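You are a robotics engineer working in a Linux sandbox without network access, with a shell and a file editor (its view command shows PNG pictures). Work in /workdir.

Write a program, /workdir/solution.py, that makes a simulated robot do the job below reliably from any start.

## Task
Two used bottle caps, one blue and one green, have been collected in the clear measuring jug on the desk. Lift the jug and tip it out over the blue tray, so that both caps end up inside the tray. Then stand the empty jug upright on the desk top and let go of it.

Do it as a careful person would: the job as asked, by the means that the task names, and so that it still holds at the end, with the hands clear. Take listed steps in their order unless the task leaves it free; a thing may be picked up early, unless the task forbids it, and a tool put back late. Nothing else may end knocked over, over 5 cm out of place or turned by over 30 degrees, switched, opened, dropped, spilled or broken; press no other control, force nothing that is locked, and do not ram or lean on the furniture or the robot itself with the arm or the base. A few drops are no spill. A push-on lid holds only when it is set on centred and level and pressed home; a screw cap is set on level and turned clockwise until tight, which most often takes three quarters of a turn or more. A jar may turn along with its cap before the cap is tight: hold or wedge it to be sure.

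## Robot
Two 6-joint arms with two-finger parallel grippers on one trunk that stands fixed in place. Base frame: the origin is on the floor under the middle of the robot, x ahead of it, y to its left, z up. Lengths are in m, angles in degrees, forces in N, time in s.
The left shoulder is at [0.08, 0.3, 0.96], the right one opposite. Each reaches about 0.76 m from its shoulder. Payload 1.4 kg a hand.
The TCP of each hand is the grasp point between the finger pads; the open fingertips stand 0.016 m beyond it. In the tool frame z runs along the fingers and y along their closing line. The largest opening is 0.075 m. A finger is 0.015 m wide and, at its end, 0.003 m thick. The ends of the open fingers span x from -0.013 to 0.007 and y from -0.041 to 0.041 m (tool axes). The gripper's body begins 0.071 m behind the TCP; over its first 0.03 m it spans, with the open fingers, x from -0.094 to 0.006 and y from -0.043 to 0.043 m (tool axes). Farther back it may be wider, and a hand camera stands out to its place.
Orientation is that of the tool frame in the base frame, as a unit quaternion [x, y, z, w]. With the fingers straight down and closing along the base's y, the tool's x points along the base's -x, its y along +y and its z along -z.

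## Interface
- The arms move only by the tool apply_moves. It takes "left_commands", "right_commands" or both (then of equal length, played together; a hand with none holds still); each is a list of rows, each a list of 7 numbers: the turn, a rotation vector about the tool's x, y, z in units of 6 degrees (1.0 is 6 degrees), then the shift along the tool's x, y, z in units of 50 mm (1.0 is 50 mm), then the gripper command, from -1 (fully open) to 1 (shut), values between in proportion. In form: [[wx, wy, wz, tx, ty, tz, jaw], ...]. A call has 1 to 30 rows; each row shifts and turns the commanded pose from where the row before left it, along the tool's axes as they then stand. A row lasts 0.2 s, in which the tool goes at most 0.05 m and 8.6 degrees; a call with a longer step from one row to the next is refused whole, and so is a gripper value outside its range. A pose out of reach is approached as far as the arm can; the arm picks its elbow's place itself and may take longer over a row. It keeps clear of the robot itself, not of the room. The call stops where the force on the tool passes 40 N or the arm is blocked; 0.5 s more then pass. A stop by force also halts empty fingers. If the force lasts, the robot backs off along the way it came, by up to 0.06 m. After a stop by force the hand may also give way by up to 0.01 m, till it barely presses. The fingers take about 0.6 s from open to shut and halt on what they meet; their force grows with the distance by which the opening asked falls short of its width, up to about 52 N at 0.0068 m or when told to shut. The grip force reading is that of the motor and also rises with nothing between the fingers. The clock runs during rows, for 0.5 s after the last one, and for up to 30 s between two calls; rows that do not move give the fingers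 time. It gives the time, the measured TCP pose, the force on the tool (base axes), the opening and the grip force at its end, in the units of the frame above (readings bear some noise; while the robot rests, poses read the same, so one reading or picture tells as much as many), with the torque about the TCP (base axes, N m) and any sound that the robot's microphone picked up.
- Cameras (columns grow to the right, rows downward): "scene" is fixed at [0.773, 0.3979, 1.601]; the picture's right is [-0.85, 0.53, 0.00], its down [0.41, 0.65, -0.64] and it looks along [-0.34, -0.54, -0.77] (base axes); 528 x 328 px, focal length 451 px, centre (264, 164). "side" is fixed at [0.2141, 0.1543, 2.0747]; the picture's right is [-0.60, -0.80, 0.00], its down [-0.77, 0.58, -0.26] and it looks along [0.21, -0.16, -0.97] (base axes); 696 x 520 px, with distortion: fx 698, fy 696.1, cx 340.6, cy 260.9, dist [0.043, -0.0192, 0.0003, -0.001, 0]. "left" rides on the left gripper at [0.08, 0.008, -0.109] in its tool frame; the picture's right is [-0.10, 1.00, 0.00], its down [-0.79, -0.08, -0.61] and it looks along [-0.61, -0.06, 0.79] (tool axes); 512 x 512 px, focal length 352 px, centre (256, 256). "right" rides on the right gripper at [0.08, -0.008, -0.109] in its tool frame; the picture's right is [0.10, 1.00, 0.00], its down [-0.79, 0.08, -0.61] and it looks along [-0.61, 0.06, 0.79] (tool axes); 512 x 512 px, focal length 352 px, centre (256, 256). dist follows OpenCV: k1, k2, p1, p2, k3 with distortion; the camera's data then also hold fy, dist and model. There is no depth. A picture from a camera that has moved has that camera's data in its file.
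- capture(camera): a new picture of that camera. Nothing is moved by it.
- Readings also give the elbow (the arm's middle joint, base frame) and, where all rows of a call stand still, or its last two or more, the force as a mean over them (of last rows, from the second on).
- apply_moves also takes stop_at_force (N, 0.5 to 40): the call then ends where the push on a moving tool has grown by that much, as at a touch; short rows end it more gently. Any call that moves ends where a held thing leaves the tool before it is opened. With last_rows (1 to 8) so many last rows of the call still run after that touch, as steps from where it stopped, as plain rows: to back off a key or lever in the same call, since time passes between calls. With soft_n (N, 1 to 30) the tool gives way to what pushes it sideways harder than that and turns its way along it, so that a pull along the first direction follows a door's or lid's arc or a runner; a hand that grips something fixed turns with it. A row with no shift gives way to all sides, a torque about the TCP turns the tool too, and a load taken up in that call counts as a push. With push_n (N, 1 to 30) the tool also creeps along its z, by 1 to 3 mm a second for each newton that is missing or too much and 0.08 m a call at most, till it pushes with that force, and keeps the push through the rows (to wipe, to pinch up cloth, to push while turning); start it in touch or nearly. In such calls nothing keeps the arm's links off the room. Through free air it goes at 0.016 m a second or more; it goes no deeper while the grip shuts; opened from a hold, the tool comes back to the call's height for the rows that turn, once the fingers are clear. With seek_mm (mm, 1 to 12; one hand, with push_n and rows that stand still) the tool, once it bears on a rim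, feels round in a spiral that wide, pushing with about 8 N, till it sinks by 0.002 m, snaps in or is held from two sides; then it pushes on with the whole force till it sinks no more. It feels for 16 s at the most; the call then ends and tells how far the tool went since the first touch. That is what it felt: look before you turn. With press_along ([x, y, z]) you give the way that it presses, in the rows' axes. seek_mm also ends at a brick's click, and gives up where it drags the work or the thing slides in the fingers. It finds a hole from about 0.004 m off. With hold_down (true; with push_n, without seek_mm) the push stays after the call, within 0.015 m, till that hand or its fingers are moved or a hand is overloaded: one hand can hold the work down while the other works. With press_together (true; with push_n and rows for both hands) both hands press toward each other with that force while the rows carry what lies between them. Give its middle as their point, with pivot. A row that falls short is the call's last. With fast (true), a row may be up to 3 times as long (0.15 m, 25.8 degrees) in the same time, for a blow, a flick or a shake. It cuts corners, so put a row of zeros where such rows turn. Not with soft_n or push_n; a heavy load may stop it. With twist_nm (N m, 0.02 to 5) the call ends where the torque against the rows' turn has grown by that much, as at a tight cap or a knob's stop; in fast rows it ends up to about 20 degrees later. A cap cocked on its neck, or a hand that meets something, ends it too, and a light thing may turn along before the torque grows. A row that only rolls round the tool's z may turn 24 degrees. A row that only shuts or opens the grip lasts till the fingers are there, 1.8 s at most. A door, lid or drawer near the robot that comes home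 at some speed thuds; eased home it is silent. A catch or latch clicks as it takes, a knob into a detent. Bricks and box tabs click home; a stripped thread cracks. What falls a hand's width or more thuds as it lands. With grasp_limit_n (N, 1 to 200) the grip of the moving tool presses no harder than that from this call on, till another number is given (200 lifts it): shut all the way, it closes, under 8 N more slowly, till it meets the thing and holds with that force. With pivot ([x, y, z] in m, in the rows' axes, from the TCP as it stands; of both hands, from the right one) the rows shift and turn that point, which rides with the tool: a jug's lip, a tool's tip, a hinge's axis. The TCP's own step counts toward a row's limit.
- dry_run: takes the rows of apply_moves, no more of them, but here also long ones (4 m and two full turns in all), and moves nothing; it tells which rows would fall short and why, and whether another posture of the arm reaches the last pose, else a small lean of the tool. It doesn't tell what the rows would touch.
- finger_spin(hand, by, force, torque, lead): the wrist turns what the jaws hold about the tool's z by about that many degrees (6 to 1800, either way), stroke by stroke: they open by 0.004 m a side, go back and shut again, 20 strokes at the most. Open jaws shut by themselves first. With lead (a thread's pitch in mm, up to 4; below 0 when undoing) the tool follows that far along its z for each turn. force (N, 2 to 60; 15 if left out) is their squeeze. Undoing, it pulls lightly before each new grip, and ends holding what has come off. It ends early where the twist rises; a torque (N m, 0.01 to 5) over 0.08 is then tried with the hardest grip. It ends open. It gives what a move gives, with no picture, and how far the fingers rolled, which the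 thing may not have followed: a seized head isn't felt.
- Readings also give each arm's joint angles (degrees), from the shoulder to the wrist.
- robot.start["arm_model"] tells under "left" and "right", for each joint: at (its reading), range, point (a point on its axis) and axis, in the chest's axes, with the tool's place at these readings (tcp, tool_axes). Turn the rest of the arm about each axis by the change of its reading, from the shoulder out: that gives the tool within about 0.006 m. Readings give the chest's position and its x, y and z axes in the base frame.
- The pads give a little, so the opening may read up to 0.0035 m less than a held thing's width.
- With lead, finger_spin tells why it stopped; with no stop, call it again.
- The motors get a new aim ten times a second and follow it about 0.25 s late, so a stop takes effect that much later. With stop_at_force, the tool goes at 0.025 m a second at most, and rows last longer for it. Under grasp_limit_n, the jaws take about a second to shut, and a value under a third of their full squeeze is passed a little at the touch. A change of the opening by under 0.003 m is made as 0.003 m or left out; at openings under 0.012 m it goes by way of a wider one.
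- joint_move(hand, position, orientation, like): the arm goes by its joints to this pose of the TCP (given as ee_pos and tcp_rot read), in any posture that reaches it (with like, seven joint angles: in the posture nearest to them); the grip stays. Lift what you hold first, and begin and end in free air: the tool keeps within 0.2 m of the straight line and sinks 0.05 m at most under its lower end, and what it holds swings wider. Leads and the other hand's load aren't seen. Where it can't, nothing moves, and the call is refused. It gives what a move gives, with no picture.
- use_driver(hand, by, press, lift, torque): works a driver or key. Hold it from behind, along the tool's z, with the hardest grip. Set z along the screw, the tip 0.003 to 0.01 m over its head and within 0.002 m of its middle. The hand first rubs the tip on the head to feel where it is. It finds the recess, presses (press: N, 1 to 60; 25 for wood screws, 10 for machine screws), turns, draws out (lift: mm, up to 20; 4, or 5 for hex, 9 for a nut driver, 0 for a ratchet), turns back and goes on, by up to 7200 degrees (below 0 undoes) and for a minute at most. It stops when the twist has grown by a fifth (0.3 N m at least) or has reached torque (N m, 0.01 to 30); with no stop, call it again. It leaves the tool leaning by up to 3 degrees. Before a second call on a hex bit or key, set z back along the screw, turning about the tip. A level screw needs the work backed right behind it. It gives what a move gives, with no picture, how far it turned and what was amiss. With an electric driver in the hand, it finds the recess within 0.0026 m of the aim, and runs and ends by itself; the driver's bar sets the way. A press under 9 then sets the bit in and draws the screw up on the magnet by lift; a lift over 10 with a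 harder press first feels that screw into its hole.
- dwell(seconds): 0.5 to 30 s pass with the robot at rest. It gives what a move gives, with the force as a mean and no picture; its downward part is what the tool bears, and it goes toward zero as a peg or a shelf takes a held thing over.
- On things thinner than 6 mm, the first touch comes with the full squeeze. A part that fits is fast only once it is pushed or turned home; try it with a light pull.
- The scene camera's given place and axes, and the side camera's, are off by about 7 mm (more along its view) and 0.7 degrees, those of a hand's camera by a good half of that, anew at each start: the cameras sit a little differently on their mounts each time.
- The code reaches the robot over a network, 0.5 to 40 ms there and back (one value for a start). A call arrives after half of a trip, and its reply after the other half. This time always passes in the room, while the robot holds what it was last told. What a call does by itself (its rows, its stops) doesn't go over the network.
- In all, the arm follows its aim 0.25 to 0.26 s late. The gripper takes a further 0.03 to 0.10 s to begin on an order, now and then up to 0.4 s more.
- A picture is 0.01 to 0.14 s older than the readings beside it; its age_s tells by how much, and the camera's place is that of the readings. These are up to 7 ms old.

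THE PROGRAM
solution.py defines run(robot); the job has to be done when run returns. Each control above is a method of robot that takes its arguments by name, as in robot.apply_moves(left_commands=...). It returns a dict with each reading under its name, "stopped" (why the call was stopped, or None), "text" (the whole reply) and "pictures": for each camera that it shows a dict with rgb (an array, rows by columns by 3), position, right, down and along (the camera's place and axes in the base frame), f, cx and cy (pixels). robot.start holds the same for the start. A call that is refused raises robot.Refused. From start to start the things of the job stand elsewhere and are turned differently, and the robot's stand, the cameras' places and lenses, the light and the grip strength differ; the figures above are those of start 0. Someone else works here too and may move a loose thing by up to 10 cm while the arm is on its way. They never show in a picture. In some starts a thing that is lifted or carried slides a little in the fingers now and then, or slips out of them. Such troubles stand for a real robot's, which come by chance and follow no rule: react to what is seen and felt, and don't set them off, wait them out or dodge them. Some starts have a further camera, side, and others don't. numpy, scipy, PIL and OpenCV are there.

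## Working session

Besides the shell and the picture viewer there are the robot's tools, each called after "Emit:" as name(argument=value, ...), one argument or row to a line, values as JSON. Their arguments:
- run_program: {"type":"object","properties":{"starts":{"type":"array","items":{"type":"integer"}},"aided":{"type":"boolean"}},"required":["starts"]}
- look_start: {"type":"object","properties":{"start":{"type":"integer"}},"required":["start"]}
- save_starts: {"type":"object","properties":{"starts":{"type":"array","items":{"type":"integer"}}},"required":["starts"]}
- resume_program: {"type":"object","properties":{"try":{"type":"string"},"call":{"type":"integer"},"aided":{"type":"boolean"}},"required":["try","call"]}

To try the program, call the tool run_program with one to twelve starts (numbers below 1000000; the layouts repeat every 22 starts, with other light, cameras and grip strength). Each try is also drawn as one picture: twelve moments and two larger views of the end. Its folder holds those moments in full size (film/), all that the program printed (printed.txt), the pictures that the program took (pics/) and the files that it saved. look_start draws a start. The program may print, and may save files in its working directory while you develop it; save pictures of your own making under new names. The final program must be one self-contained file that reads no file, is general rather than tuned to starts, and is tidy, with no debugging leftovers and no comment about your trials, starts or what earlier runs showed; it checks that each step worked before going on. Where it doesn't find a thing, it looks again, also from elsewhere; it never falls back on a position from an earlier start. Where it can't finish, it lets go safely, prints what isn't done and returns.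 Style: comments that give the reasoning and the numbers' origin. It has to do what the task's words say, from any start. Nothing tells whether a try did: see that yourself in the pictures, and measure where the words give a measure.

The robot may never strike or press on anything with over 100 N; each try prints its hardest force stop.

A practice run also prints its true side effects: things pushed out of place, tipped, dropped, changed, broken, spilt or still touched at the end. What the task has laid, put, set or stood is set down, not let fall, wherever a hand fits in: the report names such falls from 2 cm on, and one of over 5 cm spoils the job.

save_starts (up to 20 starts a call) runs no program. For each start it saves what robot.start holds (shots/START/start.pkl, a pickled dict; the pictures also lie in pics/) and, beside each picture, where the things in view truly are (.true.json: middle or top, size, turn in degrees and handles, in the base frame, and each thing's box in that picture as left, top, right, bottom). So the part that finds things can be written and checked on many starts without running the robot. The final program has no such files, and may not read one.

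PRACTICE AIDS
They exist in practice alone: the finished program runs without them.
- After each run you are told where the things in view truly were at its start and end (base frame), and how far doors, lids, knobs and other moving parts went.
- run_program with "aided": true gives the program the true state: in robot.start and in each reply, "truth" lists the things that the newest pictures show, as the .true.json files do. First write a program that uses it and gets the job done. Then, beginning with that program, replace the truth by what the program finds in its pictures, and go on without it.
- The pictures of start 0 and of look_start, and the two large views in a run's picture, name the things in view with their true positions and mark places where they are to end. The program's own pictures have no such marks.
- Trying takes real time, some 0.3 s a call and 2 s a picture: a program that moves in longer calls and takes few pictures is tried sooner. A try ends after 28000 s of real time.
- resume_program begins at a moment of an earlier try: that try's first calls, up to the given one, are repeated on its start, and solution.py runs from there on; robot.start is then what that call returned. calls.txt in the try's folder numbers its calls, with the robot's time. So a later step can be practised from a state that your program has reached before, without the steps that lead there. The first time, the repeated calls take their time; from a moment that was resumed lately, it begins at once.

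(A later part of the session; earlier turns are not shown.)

Emit:
run_program(
  starts=[44,45,55],
)

```text
start 44: the program ran to its end; ended at 375 s after 138 calls; force stops 0; side effects: jug tipped; picture: runs/024_start44/film.png
truly, at the start (base frame, m): measuring jug middle [0.721, -0.014, 0.833], turned -90.0 degrees; plastic tray middle [0.452, -0.026, 0.782], turned -7.0 degrees; used bottle cap middle [0.74, -0.02, 0.77], turned -90.0 degrees; used bottle cap middle [0.7, 0.02, 0.771], turned -90.0 degrees; plaster flake middle [0.659, 0.038, 0.761], turned -90.0 degrees; desk bin pedal middle [0.749, 0.52, 0.789], turned to -0.0 degrees (shut 0.0, open 10.0)
truly, at the end (base frame, m): measuring jug middle [0.85, 0.082, 0.808], turned -18.0 degrees; plastic tray middle [0.452, -0.026, 0.782], turned -7.0 degrees; used bottle cap middle [0.83, 0.051, 0.772], turned 70.0 degrees; used bottle cap middle [0.816, 0.052, 0.78], turned -175.0 degrees; kitchen scale tare button middle [0.604, -0.725, 0.929], slid to -0.0 (shut 0.0, open 0.002)
truly, parts that move: desk bin pedal turns from 0 (shut) to 10 (open) degrees: -0 at the start, -0 to -0 on the way, -0 at the end; hand soap bottle pump slides from 0 (shut) to 13 (open) mm: -0 at the start, -0 to -0 on the way, -0 at the end; green spray bottle trigger turns from 0 (shut) to 20 (open) degrees: -0 at the start, -0 to -0 on the way, -0 at the end; kitchen scale tare button slides from 0 (shut) to 2 (open) mm: -0 at the start, -0 to -0 on the way, -0 at the end
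Setback: the jug no longer sits square in the fingers.
Setback: the jug is not to be seen standing on the desk.
Setback: the jug is not to be seen standing on the desk.
Setback: the jug is not to be seen standing on the desk.
Setback: the jug is not to be seen standing on the desk.
Setback: the jug is not to be seen standing on the desk.
Setback: the jug is not to be seen standing on the desk.
Setback: the jug is not to be seen standing on the desk.
Not done: the jug is not to be seen standing on the desk; the caps are not poured out.

start 45: the program ran to its end; ended at 563 s after 191 calls; force stops 0; side effects: jug tipped; picture: runs/024_start45/film.png
truly, at the start (base frame, m): measuring jug middle [0.721, -0.014, 0.833], turned -90.0 degrees; plastic tray middle [0.445, 0.015, 0.782], turned -173.0 degrees; used bottle cap middle [0.74, -0.02, 0.77], turned -90.0 degrees; used bottle cap middle [0.7, 0.02, 0.771], turned -90.0 degrees; grey desk top [0.78, 0.45, 0.76], turned -90.0 degrees; plaster flake middle [0.659, 0.038, 0.761], turned -90.0 degrees; desk bin pedal middle [0.749, 0.52, 0.789], turned to -0.0 degrees (shut 0.0, open 10.0); plaster flake middle [0.698, -0.012, 0.76], turned -13.0 degrees
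truly, at the end (base frame, m): measuring jug middle [0.887, 0.025, 0.808], turned -12.0 degrees; plastic tray middle [0.445, 0.015, 0.782], turned -173.0 degrees; used bottle cap middle [0.876, 0.03, 0.772], turned 117.0 degrees; used bottle cap middle [0.863, -0.009, 0.772], turned 81.0 degrees; grey desk top [0.78, 0.45, 0.76], turned -90.0 degrees; kitchen scale tare button middle [0.604, -0.725, 0.929], slid to -0.0 (shut 0.0, open 0.002)
truly, parts that move: desk bin pedal turns from 0 (shut) to 10 (open) degrees: -0 at the start, -0 to -0 on the way, -0 at the end; hand soap bottle pump slides from 0 (shut) to 13 (open) mm: -0 at the start, -0 to -0 on the way, -0 at the end; kitchen scale tare button slides from 0 (shut) to 2 (open) mm: -0 at the start, -0 to -0 on the way, -0 at the end
Setback: the jug no longer sits square in the fingers.
Setback: the jug is not to be seen standing on the desk.
Setback: the jug is not to be seen standing on the desk.
Setback: the jug is not to be seen standing on the desk.
Setback: the jug is not to be seen standing on the desk.
Setback: the jug is not to be seen standing on the desk.
Setback: the jug is not to be seen standing on the desk.
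Setback: the jug is not to be seen standing on the desk.
Not done: the jug is not to be seen standing on the desk; the caps are not poured out.

start 55: the program ran to its end; ended at 96 s after 57 calls; force stops 0; side effects: none; picture: runs/024_start55/film.png
truly, at the start (base frame, m): measuring jug middle [0.721, -0.014, 0.833], turned -90.0 degrees; plastic tray middle [0.456, 0.071, 0.782], turned 180.0 degrees; used bottle cap middle [0.74, -0.02, 0.77], turned -90.0 degrees; used bottle cap middle [0.7, 0.02, 0.771], turned -90.0 degrees; grey desk top [0.78, 0.45, 0.76], turned -90.0 degrees; plaster flake middle [0.659, 0.038, 0.761], turned -90.0 degrees; desk bin pedal middle [0.749, 0.52, 0.789], turned to -0.0 degrees (shut 0.0, open 10.0); plaster flake middle [0.698, -0.012, 0.76], turned -13.0 degrees
truly, at the end (base frame, m): measuring jug middle [0.744, -0.076, 0.832], turned -85.0 degrees; plastic tray middle [0.456, 0.071, 0.782], turned 180.0 degrees; used bottle cap middle [0.434, 0.14, 0.769], turned 12.0 degrees; used bottle cap middle [0.361, 0.156, 0.779], turned 17.0 degrees; grey desk top [0.78, 0.45, 0.76], turned -90.0 degrees; kitchen scale tare button middle [0.604, -0.725, 0.929], slid to -0.0 (shut 0.0, open 0.002)
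truly, parts that move: desk bin pedal turns from 0 (shut) to 10 (open) degrees: -0 at the start, -0 to -0 on the way, -0 at the end; hand soap bottle pump slides from 0 (shut) to 13 (open) mm: -0 at the start, -0 to -0 on the way, -0 at the end; kitchen scale tare button slides from 0 (shut) to 2 (open) mm: -0 at the start, -0 to -0 on the way, -0 at the end
Done: both caps are in the tray and the empty jug stands on the desk.
```

```bash
cd /workdir && cat mkf.sh && wc -l p*.py && cat p1_geo.py
```

```text
#!/bin/bash
cat p1_geo.py p2_arm.py p3_vis.py p4_job.py > lib.py
if [ "$1" = final ]; then cp lib.py solution.py; else cat lib.py dev.py $1 > solution.py; fi
python3 -m py_compile solution.py
   98 p1_geo.py
  141 p2_arm.py
  435 p3_vis.py
  380 p4_job.py
   23 pb.py
    6 pf.py
   28 po.py
   18 po2.py
 1129 total
"""Tip two bottle caps out of a clear measuring jug into a blue tray, then stand the jug on the desk.

The fixed cameras find the tray and the caps by colour. The jug is nearly invisible, so a wire model
of it is fitted to the faint edges in the hand camera's pictures, again and again as the hand comes
nearer. The fingers take the handle's top bar from the side, one above and one below it: the jug
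then hangs on the lower finger as on a hook, and pouring is a plain roll of the wrist.

Lengths are in metres and angles in degrees. A pose is a 4 x 4 matrix in the base frame.
"""
import cv2
import numpy as np
from scipy.spatial.transform import Rotation

DESK_Z = 0.76                               # measured height of the desk top
TRAY_SIZE = np.array([0.270, 0.228])        # measured over the rim
TRAY_RIM_Z = DESK_Z + 0.045
CAP_RADIUS, CAP_HEIGHT = 0.015, 0.012

# The jug, as measured in close pictures. Its frame stands in the middle of its foot, with x toward
# the handle and z up. The handle is a top bar, a bend and an upright that ends free.
JUG_HEIGHT, FOOT_RADIUS, RIM_RADIUS, WALL = 0.145, 0.0503, 0.060, 0.002
SPOUT_REACH = 0.0725
BAR_Z, BEND_RADIUS = 0.1353, 0.0183
UPRIGHT_X, UPRIGHT_END_Z = (0.0936, 0.0962), 0.0408     # x at the lower end and at the bend
BAR_THICK, BAR_WIDE = 0.0095, 0.0208
TICK_Z = (0.0215, 0.0376, 0.0534, 0.0684, 0.0826, 0.0968, 0.1102, 0.1228)   # the red scale
TICK_FROM, TICK_TO = -109.7, (-99.8, -92.3)             # bearing from the handle; short, long ticks
BAR_MIDDLE = np.array([0.073, 0.0, BAR_Z])
BEND_CENTRE = np.array([UPRIGHT_X[1] - BEND_RADIUS, 0.0, BAR_Z - BEND_RADIUS])


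class Setback(Exception):
    """A step did not work. The hand lets go safely and the job goes on from a fresh look."""


# ---------------------------------------------------------------------------------------- geometry

def unit(v):
    return v / np.maximum(np.linalg.norm(v, axis=-1, keepdims=True), 1e-9)


def shift(x=0.0, y=0.0, z=0.0):
    pose = np.eye(4)
    pose[:3, 3] = x, y, z
    return pose


def turn(axis, degrees):
    pose = np.eye(4)
    pose[:3, :3] = Rotation.from_euler(axis, degrees, degrees=True).as_matrix()
    return pose


def pointing(heading, pitch, roll):
    """A tool whose fingers point along the heading and dip below the level by pitch."""
    return turn('z', heading) @ turn('y', 90 + pitch) @ turn('z', roll)


def bearing(v):
    return np.degrees(np.arctan2(v[1], v[0]))


def carried(poses, points):
    """Points given in a pose's own frame, in the base frame; for one pose or a stack of them."""
    return points @ np.swapaxes(poses[..., :3, :3], -1, -2) + poses[..., None, :3, 3]


def nudged(poses, moves, pivot):
    """Poses turned about a pivot by moves[..., 3:] (rotation vectors), then shifted by moves[..., :3]."""
    change = np.tile(np.eye(4), moves.shape[:-1] + (1, 1))
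    change[..., :3, :3] = Rotation.from_rotvec(moves[..., 3:]).as_matrix()
    change[..., :3, 3] = pivot - change[..., :3, :3] @ pivot + moves[..., :3]
    return change @ poses


def between(a, b):
    """The turn (rotation vector in degrees) and the shift from pose a to pose b, in a's axes."""
    step = np.linalg.inv(a) @ b
    return np.degrees(Rotation.from_matrix(step[:3, :3]).as_rotvec()), step[:3, 3]


def steps(a, b, metres, degrees):
    """Evenly spaced poses from a (left out) to b, no farther apart than the given limits."""
    spin, move = between(a, b)
    count = int(np.ceil(max(np.linalg.norm(move) / metres, np.linalg.norm(spin) / degrees, 1)))
    return [a @ nudged(np.eye(4), np.r_[move, np.radians(spin)] * k / count, np.zeros(3))
            for k in range(1, count + 1)]


def swung(degrees, pivot):
    """The jug tipped toward its spout about a point, in its own frame."""
    return shift(*pivot) @ turn('y', -degrees) @ shift(*-pivot)


def lean(pose):
    return np.degrees(np.arccos(min(1.0, pose[2, 2])))
```

```bash
cd /workdir && cat p4_job.py
```

```text
# ------------------------------------------------------------------------------------------ the job

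ATTEMPTS = 8                                # fresh starts after a setback, before giving up
ROLL = 100                                  # fingers above and below the bar, the camera beside the rim
NARROW = 0.041                              # 15 mm to spare on both sides of the bar, clear of the wall
EASED = 0.022                               # the bar is free to turn between the pads, but is still guided
# The way in, in the jug's frame: the TCP's place, then the fingers' heading and least pitch. The
# lower finger has to pass between the wall and the handle's upright, which leaves 3 mm on either
# side of x = 0.077, so each stop is half as far out as the one before and takes a new picture.
WAY_IN = [((0.053, -0.130, 0.185), 104, 25), ((0.073, -0.070, 0.146), 98, 10),
          ((0.077, -0.036, 0.135), 84, 0), ((0.077, -0.018, 0.135), 84, 0), ((0.077, -0.001, 0.135), 84, 0)]
MIRROR = np.diag([1.0, -1.0, 1.0, 1.0])     # the same way in from the handle's other side
# The bar and the start of the bend hold the fingers 9 to 14 mm apart. Less is the bar's edge alone
# between their tips, more is the bar cocked between the pads.
FIRM_WIDTH = (0.0088, 0.0165)
EMPTY_WIDTH = 0.003
SHALLOW = 0.009                             # with the TCP this far short of it, half the bar is still held
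WRIST_ROOM = 15                             # how far the wrist can roll on beyond ROLL, to undo a swing
# A jug that comes loose swings down on the lower finger until its heel, the edge of the foot across
# from the handle, hangs right below it. It is carried high enough to touch nothing even then.
HEEL = np.array([-FOOT_RADIUS, 0.0, 0.0])
HANG, FULL_SWING = np.linalg.norm(BAR_MIDDLE - HEEL), 43
CLEAR_Z = TRAY_RIM_Z + 0.028                # lowest point of the carried jug: the arm's errors fit under it
CARRY_LIFT = CLEAR_Z + HANG - BAR_Z - DESK_Z
FULL_TIP = 125                              # caps slide once the wall slopes by 20; this makes it 39
LOOKOUTS = [(0.6, 0.0), (0.55, -0.3), (0.55, 0.3)]      # hand views of these cover the desk within reach


def overlook(arm, xy, distance=0.21, pitch=45):
    """A pose that points at a place on the desk from high enough to pass over the jug."""
    target = np.r_[xy, DESK_Z + JUG_HEIGHT / 2]
    poses = [shift(*target) @ pointing(bearing(target - arm.shoulder), p, ROLL) @ shift(z=-distance)
             for p in sorted(range(40, 91, 5), key=lambda p: abs(p - pitch))]
    return max(poses, key=lambda pose: min(arm.margin(pose), 4))


def way_in(arm, jug, mirrored):
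    """The stops in the jug's frame, each pitched no more than the wrist needs, and their margin."""
    stops, margins = [], []
    for place, heading, least in WAY_IN:
        poses = [shift(*place) @ pointing(heading, pitch, ROLL) for pitch in range(least, least + 24, 2)]
        if mirrored:
            poses = [MIRROR @ pose @ MIRROR for pose in poses]
        stops.append(max(poses, key=lambda pose: min(arm.margin(jug @ pose), 3)))
        margins.append(arm.margin(jug @ stops[-1]))
    return stops, min(margins[2:])


def tipped(tray, heading, aside, tip):
    """The jug tipped over the tray, toward a side of its mouth that lies by aside off the spout."""
    lowest = turn('z', aside)
    pose = turn('z', heading) @ lowest @ turn('y', -tip) @ np.linalg.inv(lowest)
    lip, heel = carried(pose @ lowest, np.array([[-SPOUT_REACH, 0, JUG_HEIGHT], HEEL]))
    low = min(lip[2], heel[2]) if tip > FULL_SWING else carried(pose, BAR_MIDDLE)[0, 2] - HANG
    # The caps fly on by some 3 cm, so the lip stays that far short of the tray's middle.
    over = tray[:2, 3] + 0.03 * turn('z', heading + aside)[:2, 0]
    return shift(*(over - lip[:2]), CLEAR_Z - low) @ pose


def plan_pour(arm, tray, grip):
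    """The heading and side that keep the joints farthest from their limits, and that margin."""
    def margin(heading, aside):
        return arm.margin(*(tipped(tray, heading, aside, tip) @ grip for tip in np.linspace(0, FULL_TIP, 6)))

    # Over the spout is best: beside it, the jug's weight pulls partly along the fingers.
    for aside in (0, -10, 10, -20, 20, -30, 30):
        best, heading = max((margin(heading, aside), heading) for heading in range(0, 360, 5))
        if best > 3:
            return heading, aside
    raise Setback('the tray is out of reach for pouring')


class Job:
    def __init__(self, robot):
        self.robot = robot
        self.right, self.left = Arm(robot, 'right'), Arm(robot, 'left')
        self.arm = self.right
        self.jug = None                     # where it stood when last seen, in this run
        self.tray = None
        self.grip = None                    # the tool's pose in the jug's frame, while the jug is held
        self.first_grip = None              # the same as it was when the fingers shut
        self.stand = None                   # where it was taken from
        self.empty_sag = None
        self.tipping = None                 # the plan of a pour that is under way
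        self.stops = []                     # the way in as far as it has been gone, to back out along
        self.desk_views = []
        self.poured = False

    # -- looking

    def fixed_views(self):
        return [View(self.robot.capture(camera=name)['pictures'][name])
                for name in ('scene', 'side') if name in self.robot.start['pictures']]

    def travel(self, arm, goal):
        """A long move: first straight up, until the fingertips pass over the jug."""
        rise = max(0.0, DESK_Z + JUG_HEIGHT + 0.05 - arm.pose[2, 3])
        arm.move(shift(z=rise) @ arm.pose, goal, step=0.04)

    def park(self, arm):
        """Drawn in and turned outward: clear of the work and out of the fixed cameras' way."""
        outward = turn('z', 35 * np.sign(arm.shoulder[1]))
        self.travel(arm, shift(*arm.shoulder) @ outward @ shift(0.28, 0, 0.08) @ pointing(0, 55, 0))

    def use(self, arm):
        if arm is not self.arm:
            self.park(self.arm)
            self.arm = arm

    def look_at(self, xy, **how):
        """A hand picture of a place, by the arm in use unless only the other one reaches it."""
        arms = (self.arm, self.left if self.arm is self.right else self.right)
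        self.use(max(arms, key=lambda arm: min(arm.margin(overlook(arm, xy, **how)), 0)))
        self.arm.opening = OPEN
        self.travel(self.arm, overlook(self.arm, xy, **how))
        return self.arm.look()

    def survey(self):
        """Find the tray and the jug. Tells whether there is a cap in the jug."""
        views = self.fixed_views()
        self.desk_views += views
        self.tray = find_tray(views)
        for xy in LOOKOUTS:
            if self.tray is None:
                self.tray = find_tray([self.look_at(xy, distance=0.32)])
        if self.tray is None:
            raise Setback('the tray is not to be seen')
        for xy in self.places_for_jug(views):
            view = self.look_at(xy)
            caps = find_caps(view, self.tray)
            if caps is not None and np.linalg.norm(caps - xy) > 0.06:       # it was moved meanwhile
                xy, view = caps, self.look_at(caps)
                caps = find_caps(view, self.tray)
            # Without caps to give it away, it may stand anywhere in the 10 cm around.
            guesses = [xy] + [xy + 0.07 * turn('z', a)[:2, 0] for a in range(0, 360, 60)]
            for guess in guesses if caps is None else [caps]:
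                quality, jug = locate(view, guess)
                if quality > GOOD_FIT and lean(jug) < 15:
                    self.jug = jug
                    return holds_a_cap(view, jug)
        raise Setback('the jug is not to be seen standing on the desk')

    def places_for_jug(self, views):
        """Places worth a close look, the likeliest first."""
        pairs = [xy for xy in (find_caps(view, self.tray) for view in views) if xy is not None]
        last_seen = [] if self.jug is None else [self.jug[:2, 3]]
        yield from last_seen + pairs if self.poured else pairs + last_seen
        for xy in LOOKOUTS:
            caps = find_caps(self.look_at(xy, distance=0.32), self.tray)
            if caps is not None:
                yield caps

    # -- taking hold

    def take(self):
        """Steer the fingers onto the handle's top bar, shut them and lift the jug."""
        def ease(choice):
            return min(way_in(choice[0], self.jug, choice[1])[1], 3)

        arm, mirrored = max(((arm, mirrored) for arm in (self.arm, self.right, self.left)
                             for mirrored in (False, True)), key=ease)
        if ease((arm, mirrored)) < -2:
            raise Setback("the jug's handle is out of reach")
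        if arm is not self.arm:
            self.use(arm)
            self.jug = locate(self.look_at(self.jug[:2, 3]), self.jug[:2, 3])[1]
        stops = way_in(arm, self.jug, mirrored)[0]
        plan_pour(arm, self.tray, stops[-1])                # no use lifting what cannot be poured
        for k, stop in enumerate(stops):
            arm.opening = OPEN if k == 0 else NARROW
            self.stops.append(stop)
            for _ in range(3):
                arm.move(self.jug @ stop, step=(0.03, 0.02, 0.012, 0.006, 0.006)[k])
                self.follow(*((0.009, 2.5) if k == 0 else (0.004, 1.5)))
                miss = (np.linalg.inv(self.jug) @ arm.pose - stop)[:3, 3]
                if k < 2 or (np.abs(miss) < (0.004, 0.005, 0.007)).all():
                    break
        self.stand, self.empty_sag = self.jug, arm.sag
        self.grip = self.first_grip = np.linalg.inv(self.jug) @ arm.pose
        arm.grip(SHUT)
        self.check_hold()
        # The first 35 mm mostly take up the arm's sag under the load, which is then allowed for.
        self.carry(shift(z=0.035) @ self.stand, step=0.015)
        self.carry(shift(z=CARRY_LIFT) @ self.stand, step=0.02)
        self.check_hold()

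    def follow(self, metres, degrees):
        """Fit the standing jug anew in the hand's picture."""
        view = self.arm.look()
        quality, jug = track(view, self.jug, metres, degrees)
        if quality < GOOD_FIT:
            quality, jug = track(view, self.jug, 2.5 * metres, 2 * degrees)
        if quality < GOOD_FIT:
            raise Setback('the jug is not where it was')
        self.jug = jug

    def see_grip(self):
        """Look how the jug sits in the fingers by now."""
        if self.arm.width < EMPTY_WIDTH:
            raise Setback('the jug is not in the fingers')
        quality, jug = find_held(self.arm.look(), self.arm.pose, self.grip, self.first_grip)
        if quality > GOOD_HELD_FIT:
            self.grip = np.linalg.inv(jug) @ self.arm.pose
        else:                               # not knowing, assume that it hangs freely
            self.grip = swung(-FULL_SWING, BEND_CENTRE) @ self.first_grip

    def tilt(self):
        """How far the jug has swung down in the fingers beyond what the wrist can make up for."""
        axis = (self.first_grip @ np.linalg.inv(self.grip))[:3, 2]
        return max(0.0, np.degrees(np.arctan2(-axis[0], axis[2])) - WRIST_ROOM)

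    def held_jug(self):
        return self.arm.pose @ np.linalg.inv(self.grip)

    def check_hold(self):
        """Small slides are allowed for; after a large one the jug is set down and taken anew."""
        self.see_grip()
        if self.tilt():
            raise Setback('the jug no longer sits square in the fingers')
        if not FIRM_WIDTH[0] < self.arm.width < FIRM_WIDTH[1]:
            raise Setback(f'the hold on the handle is not firm (opening {1000 * self.arm.width:.1f} mm)')
        if self.grip[1, 3] * np.sign(self.grip[1, 2]) < -SHALLOW:
            raise Setback('the handle sits too near the fingertips')

    def carry(self, *jugs, **how):
        self.arm.move(*(jug @ self.grip for jug in jugs), **how)

    # -- pouring

    def pour(self):
        """Carry the jug over the tray, wherever that is by now, and tip it out."""
        for _ in range(3):
            planned = (self.tray, *plan_pour(self.arm, self.tray, self.grip))
            self.carry(tipped(*planned, 0))
            self.check_hold()
            views = self.fixed_views()
            tray = find_tray(views)         # None where the arm hides too much of it
            if tray is None or np.linalg.norm(tray[:2, 3] - self.tray[:2, 3]) < 0.025:
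                break
            self.tray = tray
        else:
            raise Setback('the tray does not stay in its place')
        self.desk_views += views
        self.tipping = ((self.tray, *plan_pour(self.arm, self.tray, self.grip)), self.grip)
        self.poured = True
        for tip in (45, 85):
            self.tip_to(tip)
            self.check_hold()
        # Slowly past the level, so that the caps drop from the lip instead of being thrown.
        self.tip_to(FULL_TIP, degrees=2.5)
        self.arm.wait(1.0)

    def tip_to(self, tip, degrees=7.0):
        planned, grip = self.tipping
        now = lean(self.arm.pose @ np.linalg.inv(grip))
        tips = np.linspace(now, tip, 2 + int(abs(tip - now) / 14))[1:]
        self.arm.move(*(tipped(*planned, t) @ grip for t in tips), degrees=degrees)

    # -- setting down

    def free_place(self):
        """A pose for the jug near where it stood: on bare desk, off the tray and within reach."""
        here = self.stand[:2, 3]
        cost = np.min([clutter(view, here) for view in self.desk_views[-4:]], axis=0)
        # A crumb of 1 square cm is 0.7 % of the footprint; that is worth going 10 cm for.
        cost += 0.07 * distance_from(here)
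        for point, room in ((0, RIM_RADIUS + 0.03), (UPRIGHT_X[0], 0.04)):
            cost += 10 * np.maximum(room - outside_tray(self.tray, PLAN + point * self.stand[:2, 0]), 0)
        coarse = np.s_[::3, ::3]
        for xy in PLAN[coarse].reshape(-1, 2)[np.argsort(cost[coarse], axis=None)[:400]]:
            place = shift(*(xy - here)) @ self.stand
            if self.arm.margin(place @ self.first_grip, shift(z=CARRY_LIFT) @ place @ self.first_grip) > 3:
                return place
        return self.stand

    def land(self, place):
        """Lower the jug until the desk bears it: upright, or on its heel if the wrist cannot right it."""
        arm, place = self.arm, place @ swung(self.tilt(), HEEL)
        if self.held_jug()[2, 3] > place[2, 3] + 0.02:
            self.carry(shift(z=0.02) @ place, step=0.015)
        self.carry(place, step=0.005, free=False)
        # Hand the weight over to the desk, then ask for 8 mm more at a time until the hand stays put.
        arm.sag = self.empty_sag
        for depth in 0.008 * np.arange(1, 7):
            before = arm.pose[2, 3]
            self.carry(shift(z=-depth) @ place, step=0.004, free=False)
            if before - arm.pose[2, 3] < 0.003:
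                break

    def rock_upright(self, place):
        """Ease the fingers, so that the jug turns freely on the lower one, and lead it round its heel."""
        self.arm.grip(EASED)
        grips = steps(self.grip, self.first_grip, 0.002, 3)
        tilts = np.linspace(self.tilt(), 0, len(grips) + 1)[1:]
        self.arm.move(*(place @ swung(tilt, HEEL) @ grip for tilt, grip in zip(tilts, grips)),
                      step=0.008, free=False)

    def set_down(self):
        """Stand the jug on the desk, and open the fingers once it is seen to be upright."""
        if self.tipping is not None:
            self.tip_to(0)
            self.tipping = None
        place = self.stand
        if self.poured or np.linalg.norm((self.arm.pose - place @ self.first_grip)[:2, 3]) > 0.04:
            place = self.free_place()
            self.arm.move(shift(z=CARRY_LIFT) @ place @ self.first_grip)
        self.see_grip()
        for _ in range(3):
            self.land(place)
            if self.tilt():
                self.rock_upright(place)
            self.see_grip()
            if lean(np.linalg.inv(place) @ self.held_jug()) < 10:
                break
        self.jug, self.grip = self.held_jug(), None
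        self.arm.grip(NARROW)

    def back_out(self):
        """Leave the handle the way the hand came."""
        stops, self.stops = self.stops[::-1], []
        if len(stops) > 2:
            quality, jug = track(self.arm.look(), self.jug, 0.005, 4)
            if quality > GOOD_FIT:
                self.jug = jug
            self.arm.move(*(self.jug @ stop for stop in stops[1:-2]), step=0.008)
        if stops:
            self.arm.move(*(self.jug @ stop for stop in stops[-2:]), step=0.02)

    def let_go(self):
        """Put down what is held and get the hand clear, after a pour as well as after a setback."""
        if self.grip is not None and self.arm.width < EMPTY_WIDTH:
            self.jug, self.grip, self.tipping, self.stops = self.held_jug(), None, None, []
            self.arm.sag = self.empty_sag
            self.arm.move(self.arm.pose @ shift(z=-0.06), step=0.015)
        if self.grip is not None:
            self.set_down()
        self.back_out()

    # -- the whole

    def missing_caps(self):
        """The caps that no camera shows in the tray; the hand looks only if the fixed ones fail."""
        missing = {'blue', 'green'}
        self.park(self.arm)
        for view in self.fixed_views():
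            missing -= caps_in_tray(view)
        if missing:
            missing -= caps_in_tray(self.look_at(self.tray[:2, 3], pitch=70))
        return sorted(missing)

    def work(self):
        """Returns what is left undone. Each round begins with a look, which checks the one before."""
        trouble = None
        for _ in range(ATTEMPTS):
            try:
                self.let_go()
                has_caps = self.survey()
                if self.poured and not has_caps and outside_tray(self.tray, self.jug[:2, 3]) > 0:
                    return [f'the {colour} cap is not seen in the tray' for colour in self.missing_caps()]
                trouble = 'the jug was not seen empty on the desk after the last pour'
                self.take()
                self.pour()
            except Setback as setback:
                trouble = str(setback)
                print(f'Setback: {trouble}.')
        return [trouble] + ([] if self.poured else ['the caps are not poured out'])


def run(robot):
    job = Job(robot)
    undone = []
    try:
        job.park(job.left)
        undone = job.work()
        job.let_go()
        job.park(job.arm)
    except (Setback, robot.Refused) as trouble:
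        undone.append(f'the hand could not be taken clear: {trouble}')
    print('Not done: ' + '; '.join(undone) + '.' if undone else
          'Done: both caps are in the tray and the empty jug stands on the desk.')
```

```bash
cd /workdir && cat p2_arm.py && cat dev.py x1.py lv.py sm.py ed.py
```

```text
# --------------------------------------------------------------------------------------------- arms

OPEN, SHUT = 0.075, 0.0                     # openings of the gripper
JOINTS = [0, 1, 3, 4, 5, 6]                 # of the seven angles that are read, the third is fixed
# Friction holds each joint this far behind its aim, on the side it came from (measured by moving
# the joints to and fro). At the fingertips that makes up to 15 mm, far more than the handle allows.
PLAY = np.array([0.2, 0.87, 0.42, 0.48, 0.3, 0.3])


class Linkage:
    """Closed-form kinematics of one arm: a swivel, three pitch joints in a plane, a yaw and a roll."""

    def __init__(self, start, side):
        model = start['arm_model'][side]
        chest = shift(*start['chest position'])
        chest[:3, :3] = np.array(start['chest axes']).T
        points = carried(chest, np.array(model['point'])[JOINTS])
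        axes = np.array(model['axis'])[JOINTS] @ chest[:3, :3].T
        tool = shift(*model['tcp'])
        tool[:3, :3] = np.array(model['tool_axes']).T
        tool = chest @ tool
        wrist = points[5] + axes[5] * ((points[4] - points[5]) @ axes[5])
        self.shoulder = np.r_[points[0][:2], points[1][2]]
        self.offset = np.linalg.norm(points[1] - self.shoulder)
        self.links = np.linalg.norm(np.diff([points[1], points[2], points[3], wrist], axis=0), axis=1)
        self.hand = tool[:3, :3].T @ (tool[:3, 3] - wrist)
        # The model gives each range about the joint's own reading; carry it over to these angles.
        angles = self.solve(tool)[0]
        across = turn('z', angles[0])[:3, 1]
        senses = [[0, 0, 1], across, across, across, np.cross(tool[:3, 2], across), tool[:3, 2]]
        signs = np.sign((axes * np.array(senses)).sum(1))
        room = np.array(model['range'])[JOINTS] - np.array(model['at'])[JOINTS, None]
        self.low, self.high = np.sort(angles[:, None] + signs[:, None] * room).T
        self.low[2] = max(self.low[2], 2.0)                         # the elbow stays on its own side

    def solve(self, pose):
        """The joint angles for a tool pose, and how much farther the arm could stretch."""
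        wrist = pose[:3, 3] - pose[:3, :3] @ self.hand - self.shoulder
        swivel = bearing(wrist)
        out, across = turn('z', swivel)[:3, :2].T
        fingers = pose[:3, 2]
        dip = np.arctan2(-fingers[2], fingers @ out)
        yaw = np.arcsin(np.clip(fingers @ across, -1, 1))
        under = -out * np.sin(dip) - [0, 0, np.cos(dip)]
        roll = np.arctan2(-pose[:3, 1] @ under, pose[:3, 0] @ under)
        upper, fore, last = self.links
        ahead, above = wrist @ out - self.offset - last * np.cos(dip), wrist[2] + last * np.sin(dip)
        span = np.hypot(ahead, above)
        bend = np.arccos(np.clip((span ** 2 - upper ** 2 - fore ** 2) / (2 * upper * fore), -1, 1))
        lift = -np.arctan2(above, ahead) - np.arctan2(fore * np.sin(bend), upper + fore * np.cos(bend))
        return np.r_[swivel, np.degrees([lift, bend, dip - lift - bend, yaw, roll])], upper + fore - span

    def tool(self, angles):
        dips = np.cumsum(angles[1:4])
        ahead = self.offset + np.cos(np.radians(dips)) @ self.links
        above = -np.sin(np.radians(dips)) @ self.links
        return (shift(*self.shoulder) @ turn('z', angles[0]) @ shift(ahead, 0, above) @ turn('y', dips[2])
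                @ pointing(angles[4], 0, angles[5]) @ shift(*self.hand))

    def margin(self, *poses):
        """Degrees to the nearest joint limit over these poses; 10 mm of spare reach count as 3."""
        return min(min(*(angles - self.low), *(self.high - angles), 300 * spare)
                   for angles, spare in map(self.solve, poses))


class Arm(Linkage):
    """Moves one arm so that it arrives where it is asked to, in spite of its soft joints."""

    def __init__(self, robot, side):
        super().__init__(robot.start, side)
        self.robot, self.side = robot, side
        self.read(robot.start)
        self.opening = OPEN
        self.aim = self.angles              # what the motors have been told
        self.sag = np.zeros(6)              # the steady part of their error, such as a load causes
        self.mount_votes = np.zeros(len(MOUNT_OFFSETS))

    def read(self, reply):
        self.pose = shift(*reply[f'{self.side}_ee_pos'])
        self.pose[:3, :3] = Rotation.from_quat(reply[f'{self.side}_tcp_rot']).as_matrix()
        self.angles = self.solve(self.pose)[0]
        self.width = reply[f'{self.side}_grip_width']

    def send(self, rows):
        jaw = 1 - 2 * self.opening / OPEN
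        for first in range(0, len(rows), 30):
            commands = [[*map(float, row), jaw] for row in rows[first:first + 30]]
            reply = self.robot.apply_moves(**{f'{self.side}_commands': commands})
            self.read(reply)
            if reply['stopped']:
                self.aim, self.sag = self.angles, np.zeros(6)       # a stop drops the old command
                raise Setback(f"the arm was stopped: {reply['stopped']}")

    def move(self, *goals, step=0.03, degrees=7.0, free=True):
        """Go through the goals, by step and degrees a row. Each joint's aim leads by its play.

        In free air what is left of the error teaches the sag; against the desk it must not.
        """
        way = []
        for a, b in zip((self.pose,) + goals, goals):
            *passed, last = steps(a, b, step, degrees)
            way += [pose for pose in passed if self.margin(pose) > 0] + [last]
        rows, angles = [], self.angles
        lead = np.clip(self.aim - angles - self.sag, -PLAY, PLAY)
        for pose in way:
            # Aims stay inside the joint ranges: beyond them the robot would alter its command unsaid.
            before, angles = angles, np.clip(self.solve(pose)[0], self.low + 1, self.high - 1)
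            lead = np.clip(lead + 10 * (angles - before), -PLAY, PLAY)
            aim = np.clip(angles + lead + self.sag, self.low + 0.5, self.high - 0.5)
            # Rows are split in joint space, to stay under their limits of 0.05 m and 8.6 degrees.
            count = len(steps(self.tool(self.aim), self.tool(aim), 0.04, 7.5))
            told = [self.tool(q) for q in np.linspace(self.aim, aim, count + 1)]
            for a, b in zip(told, told[1:]):
                parts = len(steps(a, b, 0.048, 8.4))
                spin, move = between(a, b)
                rows += [np.r_[spin / 6, move / 0.05] / parts] * parts
            self.aim = aim
        self.send(rows)
        if free:
            # An error beyond the play is certainly sag; one within it may be chance, so take half.
            error = self.aim - self.angles - self.sag
            within = np.clip(error, -PLAY, PLAY)
            self.sag = self.sag + error - within + 0.5 * (within - lead)

    def grip(self, opening):
        self.opening = opening
        self.wait(0.6)

    def wait(self, seconds):
        self.send([np.zeros(6)] * round(seconds / 0.2))

    def look(self):
        """A picture of the hand's camera, with its place corrected by where the fingers show in it."""
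        view = View(self.robot.capture(camera=self.side)['pictures'][self.side])
        if self.opening == OPEN:
            self.mount_votes += mount_votes(view, self.pose, self.width)
        if self.mount_votes.any():
            view.position += MOUNT_OFFSETS[self.mount_votes.argmax()] @ view.axes
        return view




# ======== DEV ONLY
import pickle as _pk,traceback as _tb,builtins as _bi,sys as _sys
np.set_printoptions(precision=1,suppress=True,linewidth=200)
_LOG=open('trace.txt','w');_REC=[];_S={}
def _p(*a): _LOG.write(f"{_S.get('t',0):6.1f} "+' '.join(map(str,a))+'\n');_LOG.flush()
def print(*a): _p('PRINT',*a);_bi.print(*a)
def _who(n=2):
    f=_sys._getframe(n);o=[]
    while f and len(o)<3:
        if f.f_code.co_name[0] not in '_<': o.append(f.f_code.co_name)
        f=f.f_back
    return '<'.join(o)
def _T(T): return f"{T[:3,3]*1000} h{bearing(T[:3,0]):.0f} l{lean(T):.1f}"
class _Proxy:
    def __init__(s,r): s.r=r;s.start=r.start;s.Refused=r.Refused;s.n=0
    def _note(s,rep):
        s.n+=1;_S['t']=rep.get('t',_S.get('t',0));_S['n']=s.n
        h=[l for l in rep['text'].split('\n') if 'heard' in l]
        if h or rep.get('stopped'): _p('   !!',h,rep.get('stopped'))
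        if 'truth' in rep: _S['truth']=rep['truth']
        sd=_S['job'].arm.side if 'job' in _S and hasattr(_S['job'],'arm') else 'right'
        if sd+'_gripper_force' in rep: _S['F']=rep[sd+'_gripper_force']
        return rep
    def apply_moves(s,**k): return s._note(s.r.apply_moves(**k))
    def dwell(s,**k): return s._note(s.r.dwell(**k))
    def capture(s,camera):
        rep=s._note(s.r.capture(camera=camera));j=_S['job']
        _REC.append(dict(n=s.n,t=_S['t'],who=_who(),cam=camera,pic=rep['pictures'][camera],truth=rep.get('truth'),pose=j.arm.pose,w=j.arm.width,jug=j.jug,grip=j.grip,tray=j.tray))
        if 'truth' in rep: _p('   truth',camera,[(t['name'][-4:],t['centre'],t['yaw'],t['tilt']) for t in rep['truth'] if any(k in t['name'] for k in('jug','tray','cap'))])
        return rep
_move=Arm.move
def _mv(s,*g,**k):
    try: _move(s,*g,**k)
    finally: _p(f"#{_S.get('n')} move",_who(),s.side[0],g[-1][:3,3]*1000,'err',(s.pose-g[-1])[:3,3]*1000,between(g[-1],s.pose)[0],'sag',s.sag,f'm{s.margin(g[-1]):.0f} w{s.width*1000:.1f} F{_S.get("F")}')
Arm.move=_mv
_track=track
def track(v,g,m,d,maps=None):
    q,T=_track(v,g,m,d,maps)
    if 'find_held' in _who(): return q,T
    a=_S['job'].arm;G=np.linalg.inv(T)@a.pose
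    if maps is None: _REC[-1].update(fit=T,guess=g,pos=v.position.copy(),q=q)
    _p('   track',_who(),f'q{q:.2f}',_T(T),'d',between(g,T)[0],(carried(T,BAR_MIDDLE)-carried(g,BAR_MIDDLE))[0]*1000,'TCP',G[:3,3]*1000,f'yaw{bearing(G[:3,2]):.0f} pit{-np.degrees(np.arcsin(G[2,2])):.0f} roll{np.degrees(np.arctan2(G[2,1],-G[2,0])):.0f} w{a.width*1000:.1f}',MOUNT_OFFSETS[a.mount_votes.argmax()]*1000 if a.opening==OPEN else '')
    return q,T
_fh=find_held
def find_held(v,tool,g,g0):
    q,T=_fh(v,tool,g,g0);G=np.linalg.inv(T)@tool;_REC[-1].update(fit=T,pos=v.position.copy(),q=q)
    _p('   track',_who(),f'q{q:.2f}',_T(T),'TCP',G[:3,3]*1000,f'yaw{bearing(G[:3,2]):.0f} pit{-np.degrees(np.arcsin(G[2,2])):.0f} roll{np.degrees(np.arctan2(G[2,1],-G[2,0])):.0f} w{_S["job"].arm.width*1000:.1f}')
    return q,T
def _wrap(name):
    f=globals()[name]
    def g(*a,**k):
        r=f(*a,**k);_p('   '+name,_T(r) if getattr(r,'shape',0)==(4,4) else r*1000 if isinstance(r,np.ndarray) else r);return r
    globals()[name]=g
for _n in('find_tray','find_caps','holds_a_cap','caps_in_tray','plan_pour'): _wrap(_n)
_init=Job.__init__
def _ini(s,r): _S['job']=s;_init(s,r)
Job.__init__=_ini
_run=run
def run(robot):
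    try: _run(_Proxy(robot))
    except Exception: _p(_tb.format_exc());raise
    finally: _pk.dump(_REC,open('log.pkl','wb'))

# ---- practice only: loosen the grip once, to test the reaction
import os as _os
_case=int(_os.getcwd().split('start')[1].split('_')[0])%4
_sg=Job.see_grip
def _see(s):
    _S['k']=_S.get('k',-1)+1
    if _S['k']==(1,2,3,5)[_case]:
        a=s.arm
        for lim,n in((_S.get('w',.026),2),(0,4)):
            a.read(s.robot.apply_moves(**{a.side+'_commands':[[0,0,0,0,0,0,1-2*lim/OPEN]]*n}));_p('LOOSEN',lim,a.width,_S['F'])
    return _sg(s)
Job.see_grip=_see
import sys,pickle,glob,cv2
from lib import *
from mont import mont
def show(d,t0,t1,cams,fit=True):
    ims=[];lab=[]
    for e in pickle.load(open(glob.glob(f'runs/{d}')[0]+'/log.pkl','rb')):
        if t0<=e['t']<=t1 and e['cam'] in cams:
            v=View(e['pic']);im=np.clip(v.rgb[...,::-1]*120/np.percentile(v.rgb.mean(2),70),0,255).astype(np.uint8).copy()
            if 'fit' in e and fit:
                v.position=e['pos']
                for u,w in np.clip(Sketch(v,None,e['fit']).pixels,-9,999): cv2.circle(im,(int(u),int(w)),1,(0,255,255),-1)
            ims.append(im);lab.append(f"{d[-3:]} {e['t']:.0f}s w{e['w']*1000:.1f} q{e.get('q',0):.2f}")
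    return ims,lab
if __name__=='__main__':
    ims,lab=show(sys.argv[1],float(sys.argv[2]),float(sys.argv[3]),sys.argv[4].split(','))
    mont(ims,'v/a.png',int(sys.argv[5]),int(sys.argv[6]),lab)
import sys,glob,re
for d in sorted(glob.glob(f'runs/{sys.argv[1]}*'),key=lambda d:(d[:8],int(d.split('start')[1].split('_')[0]))):
    L=open(d+'/trace.txt').read().split('\n')
    def q(k):
        v=[float(re.search(r' q(-?[\d.]+)',l).group(1)) for l in L if 'track '+k in l];return f'{min(v):.2f}'[1:] if v else '-'
    g=[re.search(r'TCP \[(.*?)\] yaw(-?\d+).*roll(-?\d+) w([\d.]+)',l).groups() for l in L if 'track see_grip' in l]
    g=[(round(float(a.split()[0])),round(float(a.split()[1])),int(y),int(r),float(w)) for a,y,r,w in g];o=[]
    for k,x in enumerate(g):
        if k==0 or max(abs(a-b) for a,b in zip(x,last))>2: o.append(f'{k}:{x[0]},{x[1]}y{x[2]}r{x[3]}w{x[4]}');last=x
    print(d[5:],'F',q('follow'),'G',q('see_grip'),'B',q('back_out'),' '.join(o),[l[7:] for l in L if ('PRINT' in l and 'Done:' not in l) or ('!!' in l and 'None' not in l) or 'Error' in l] or '')
class Ed:
    def __init__(s,f): s.f=f;s.s=open(f).read()
    def rep(s,a,b):
        assert s.s.count(a)==1,(s.s.count(a),a);s.s=s.s.replace(a,b);return s
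    def cut(s,a,b,new):
        i=s.s.index(a);j=s.s.index(b,i) if b else len(s.s);s.s=s.s[:i]+new+s.s[j:];return s
    def save(s): open(s.f,'w').write(s.s)
```

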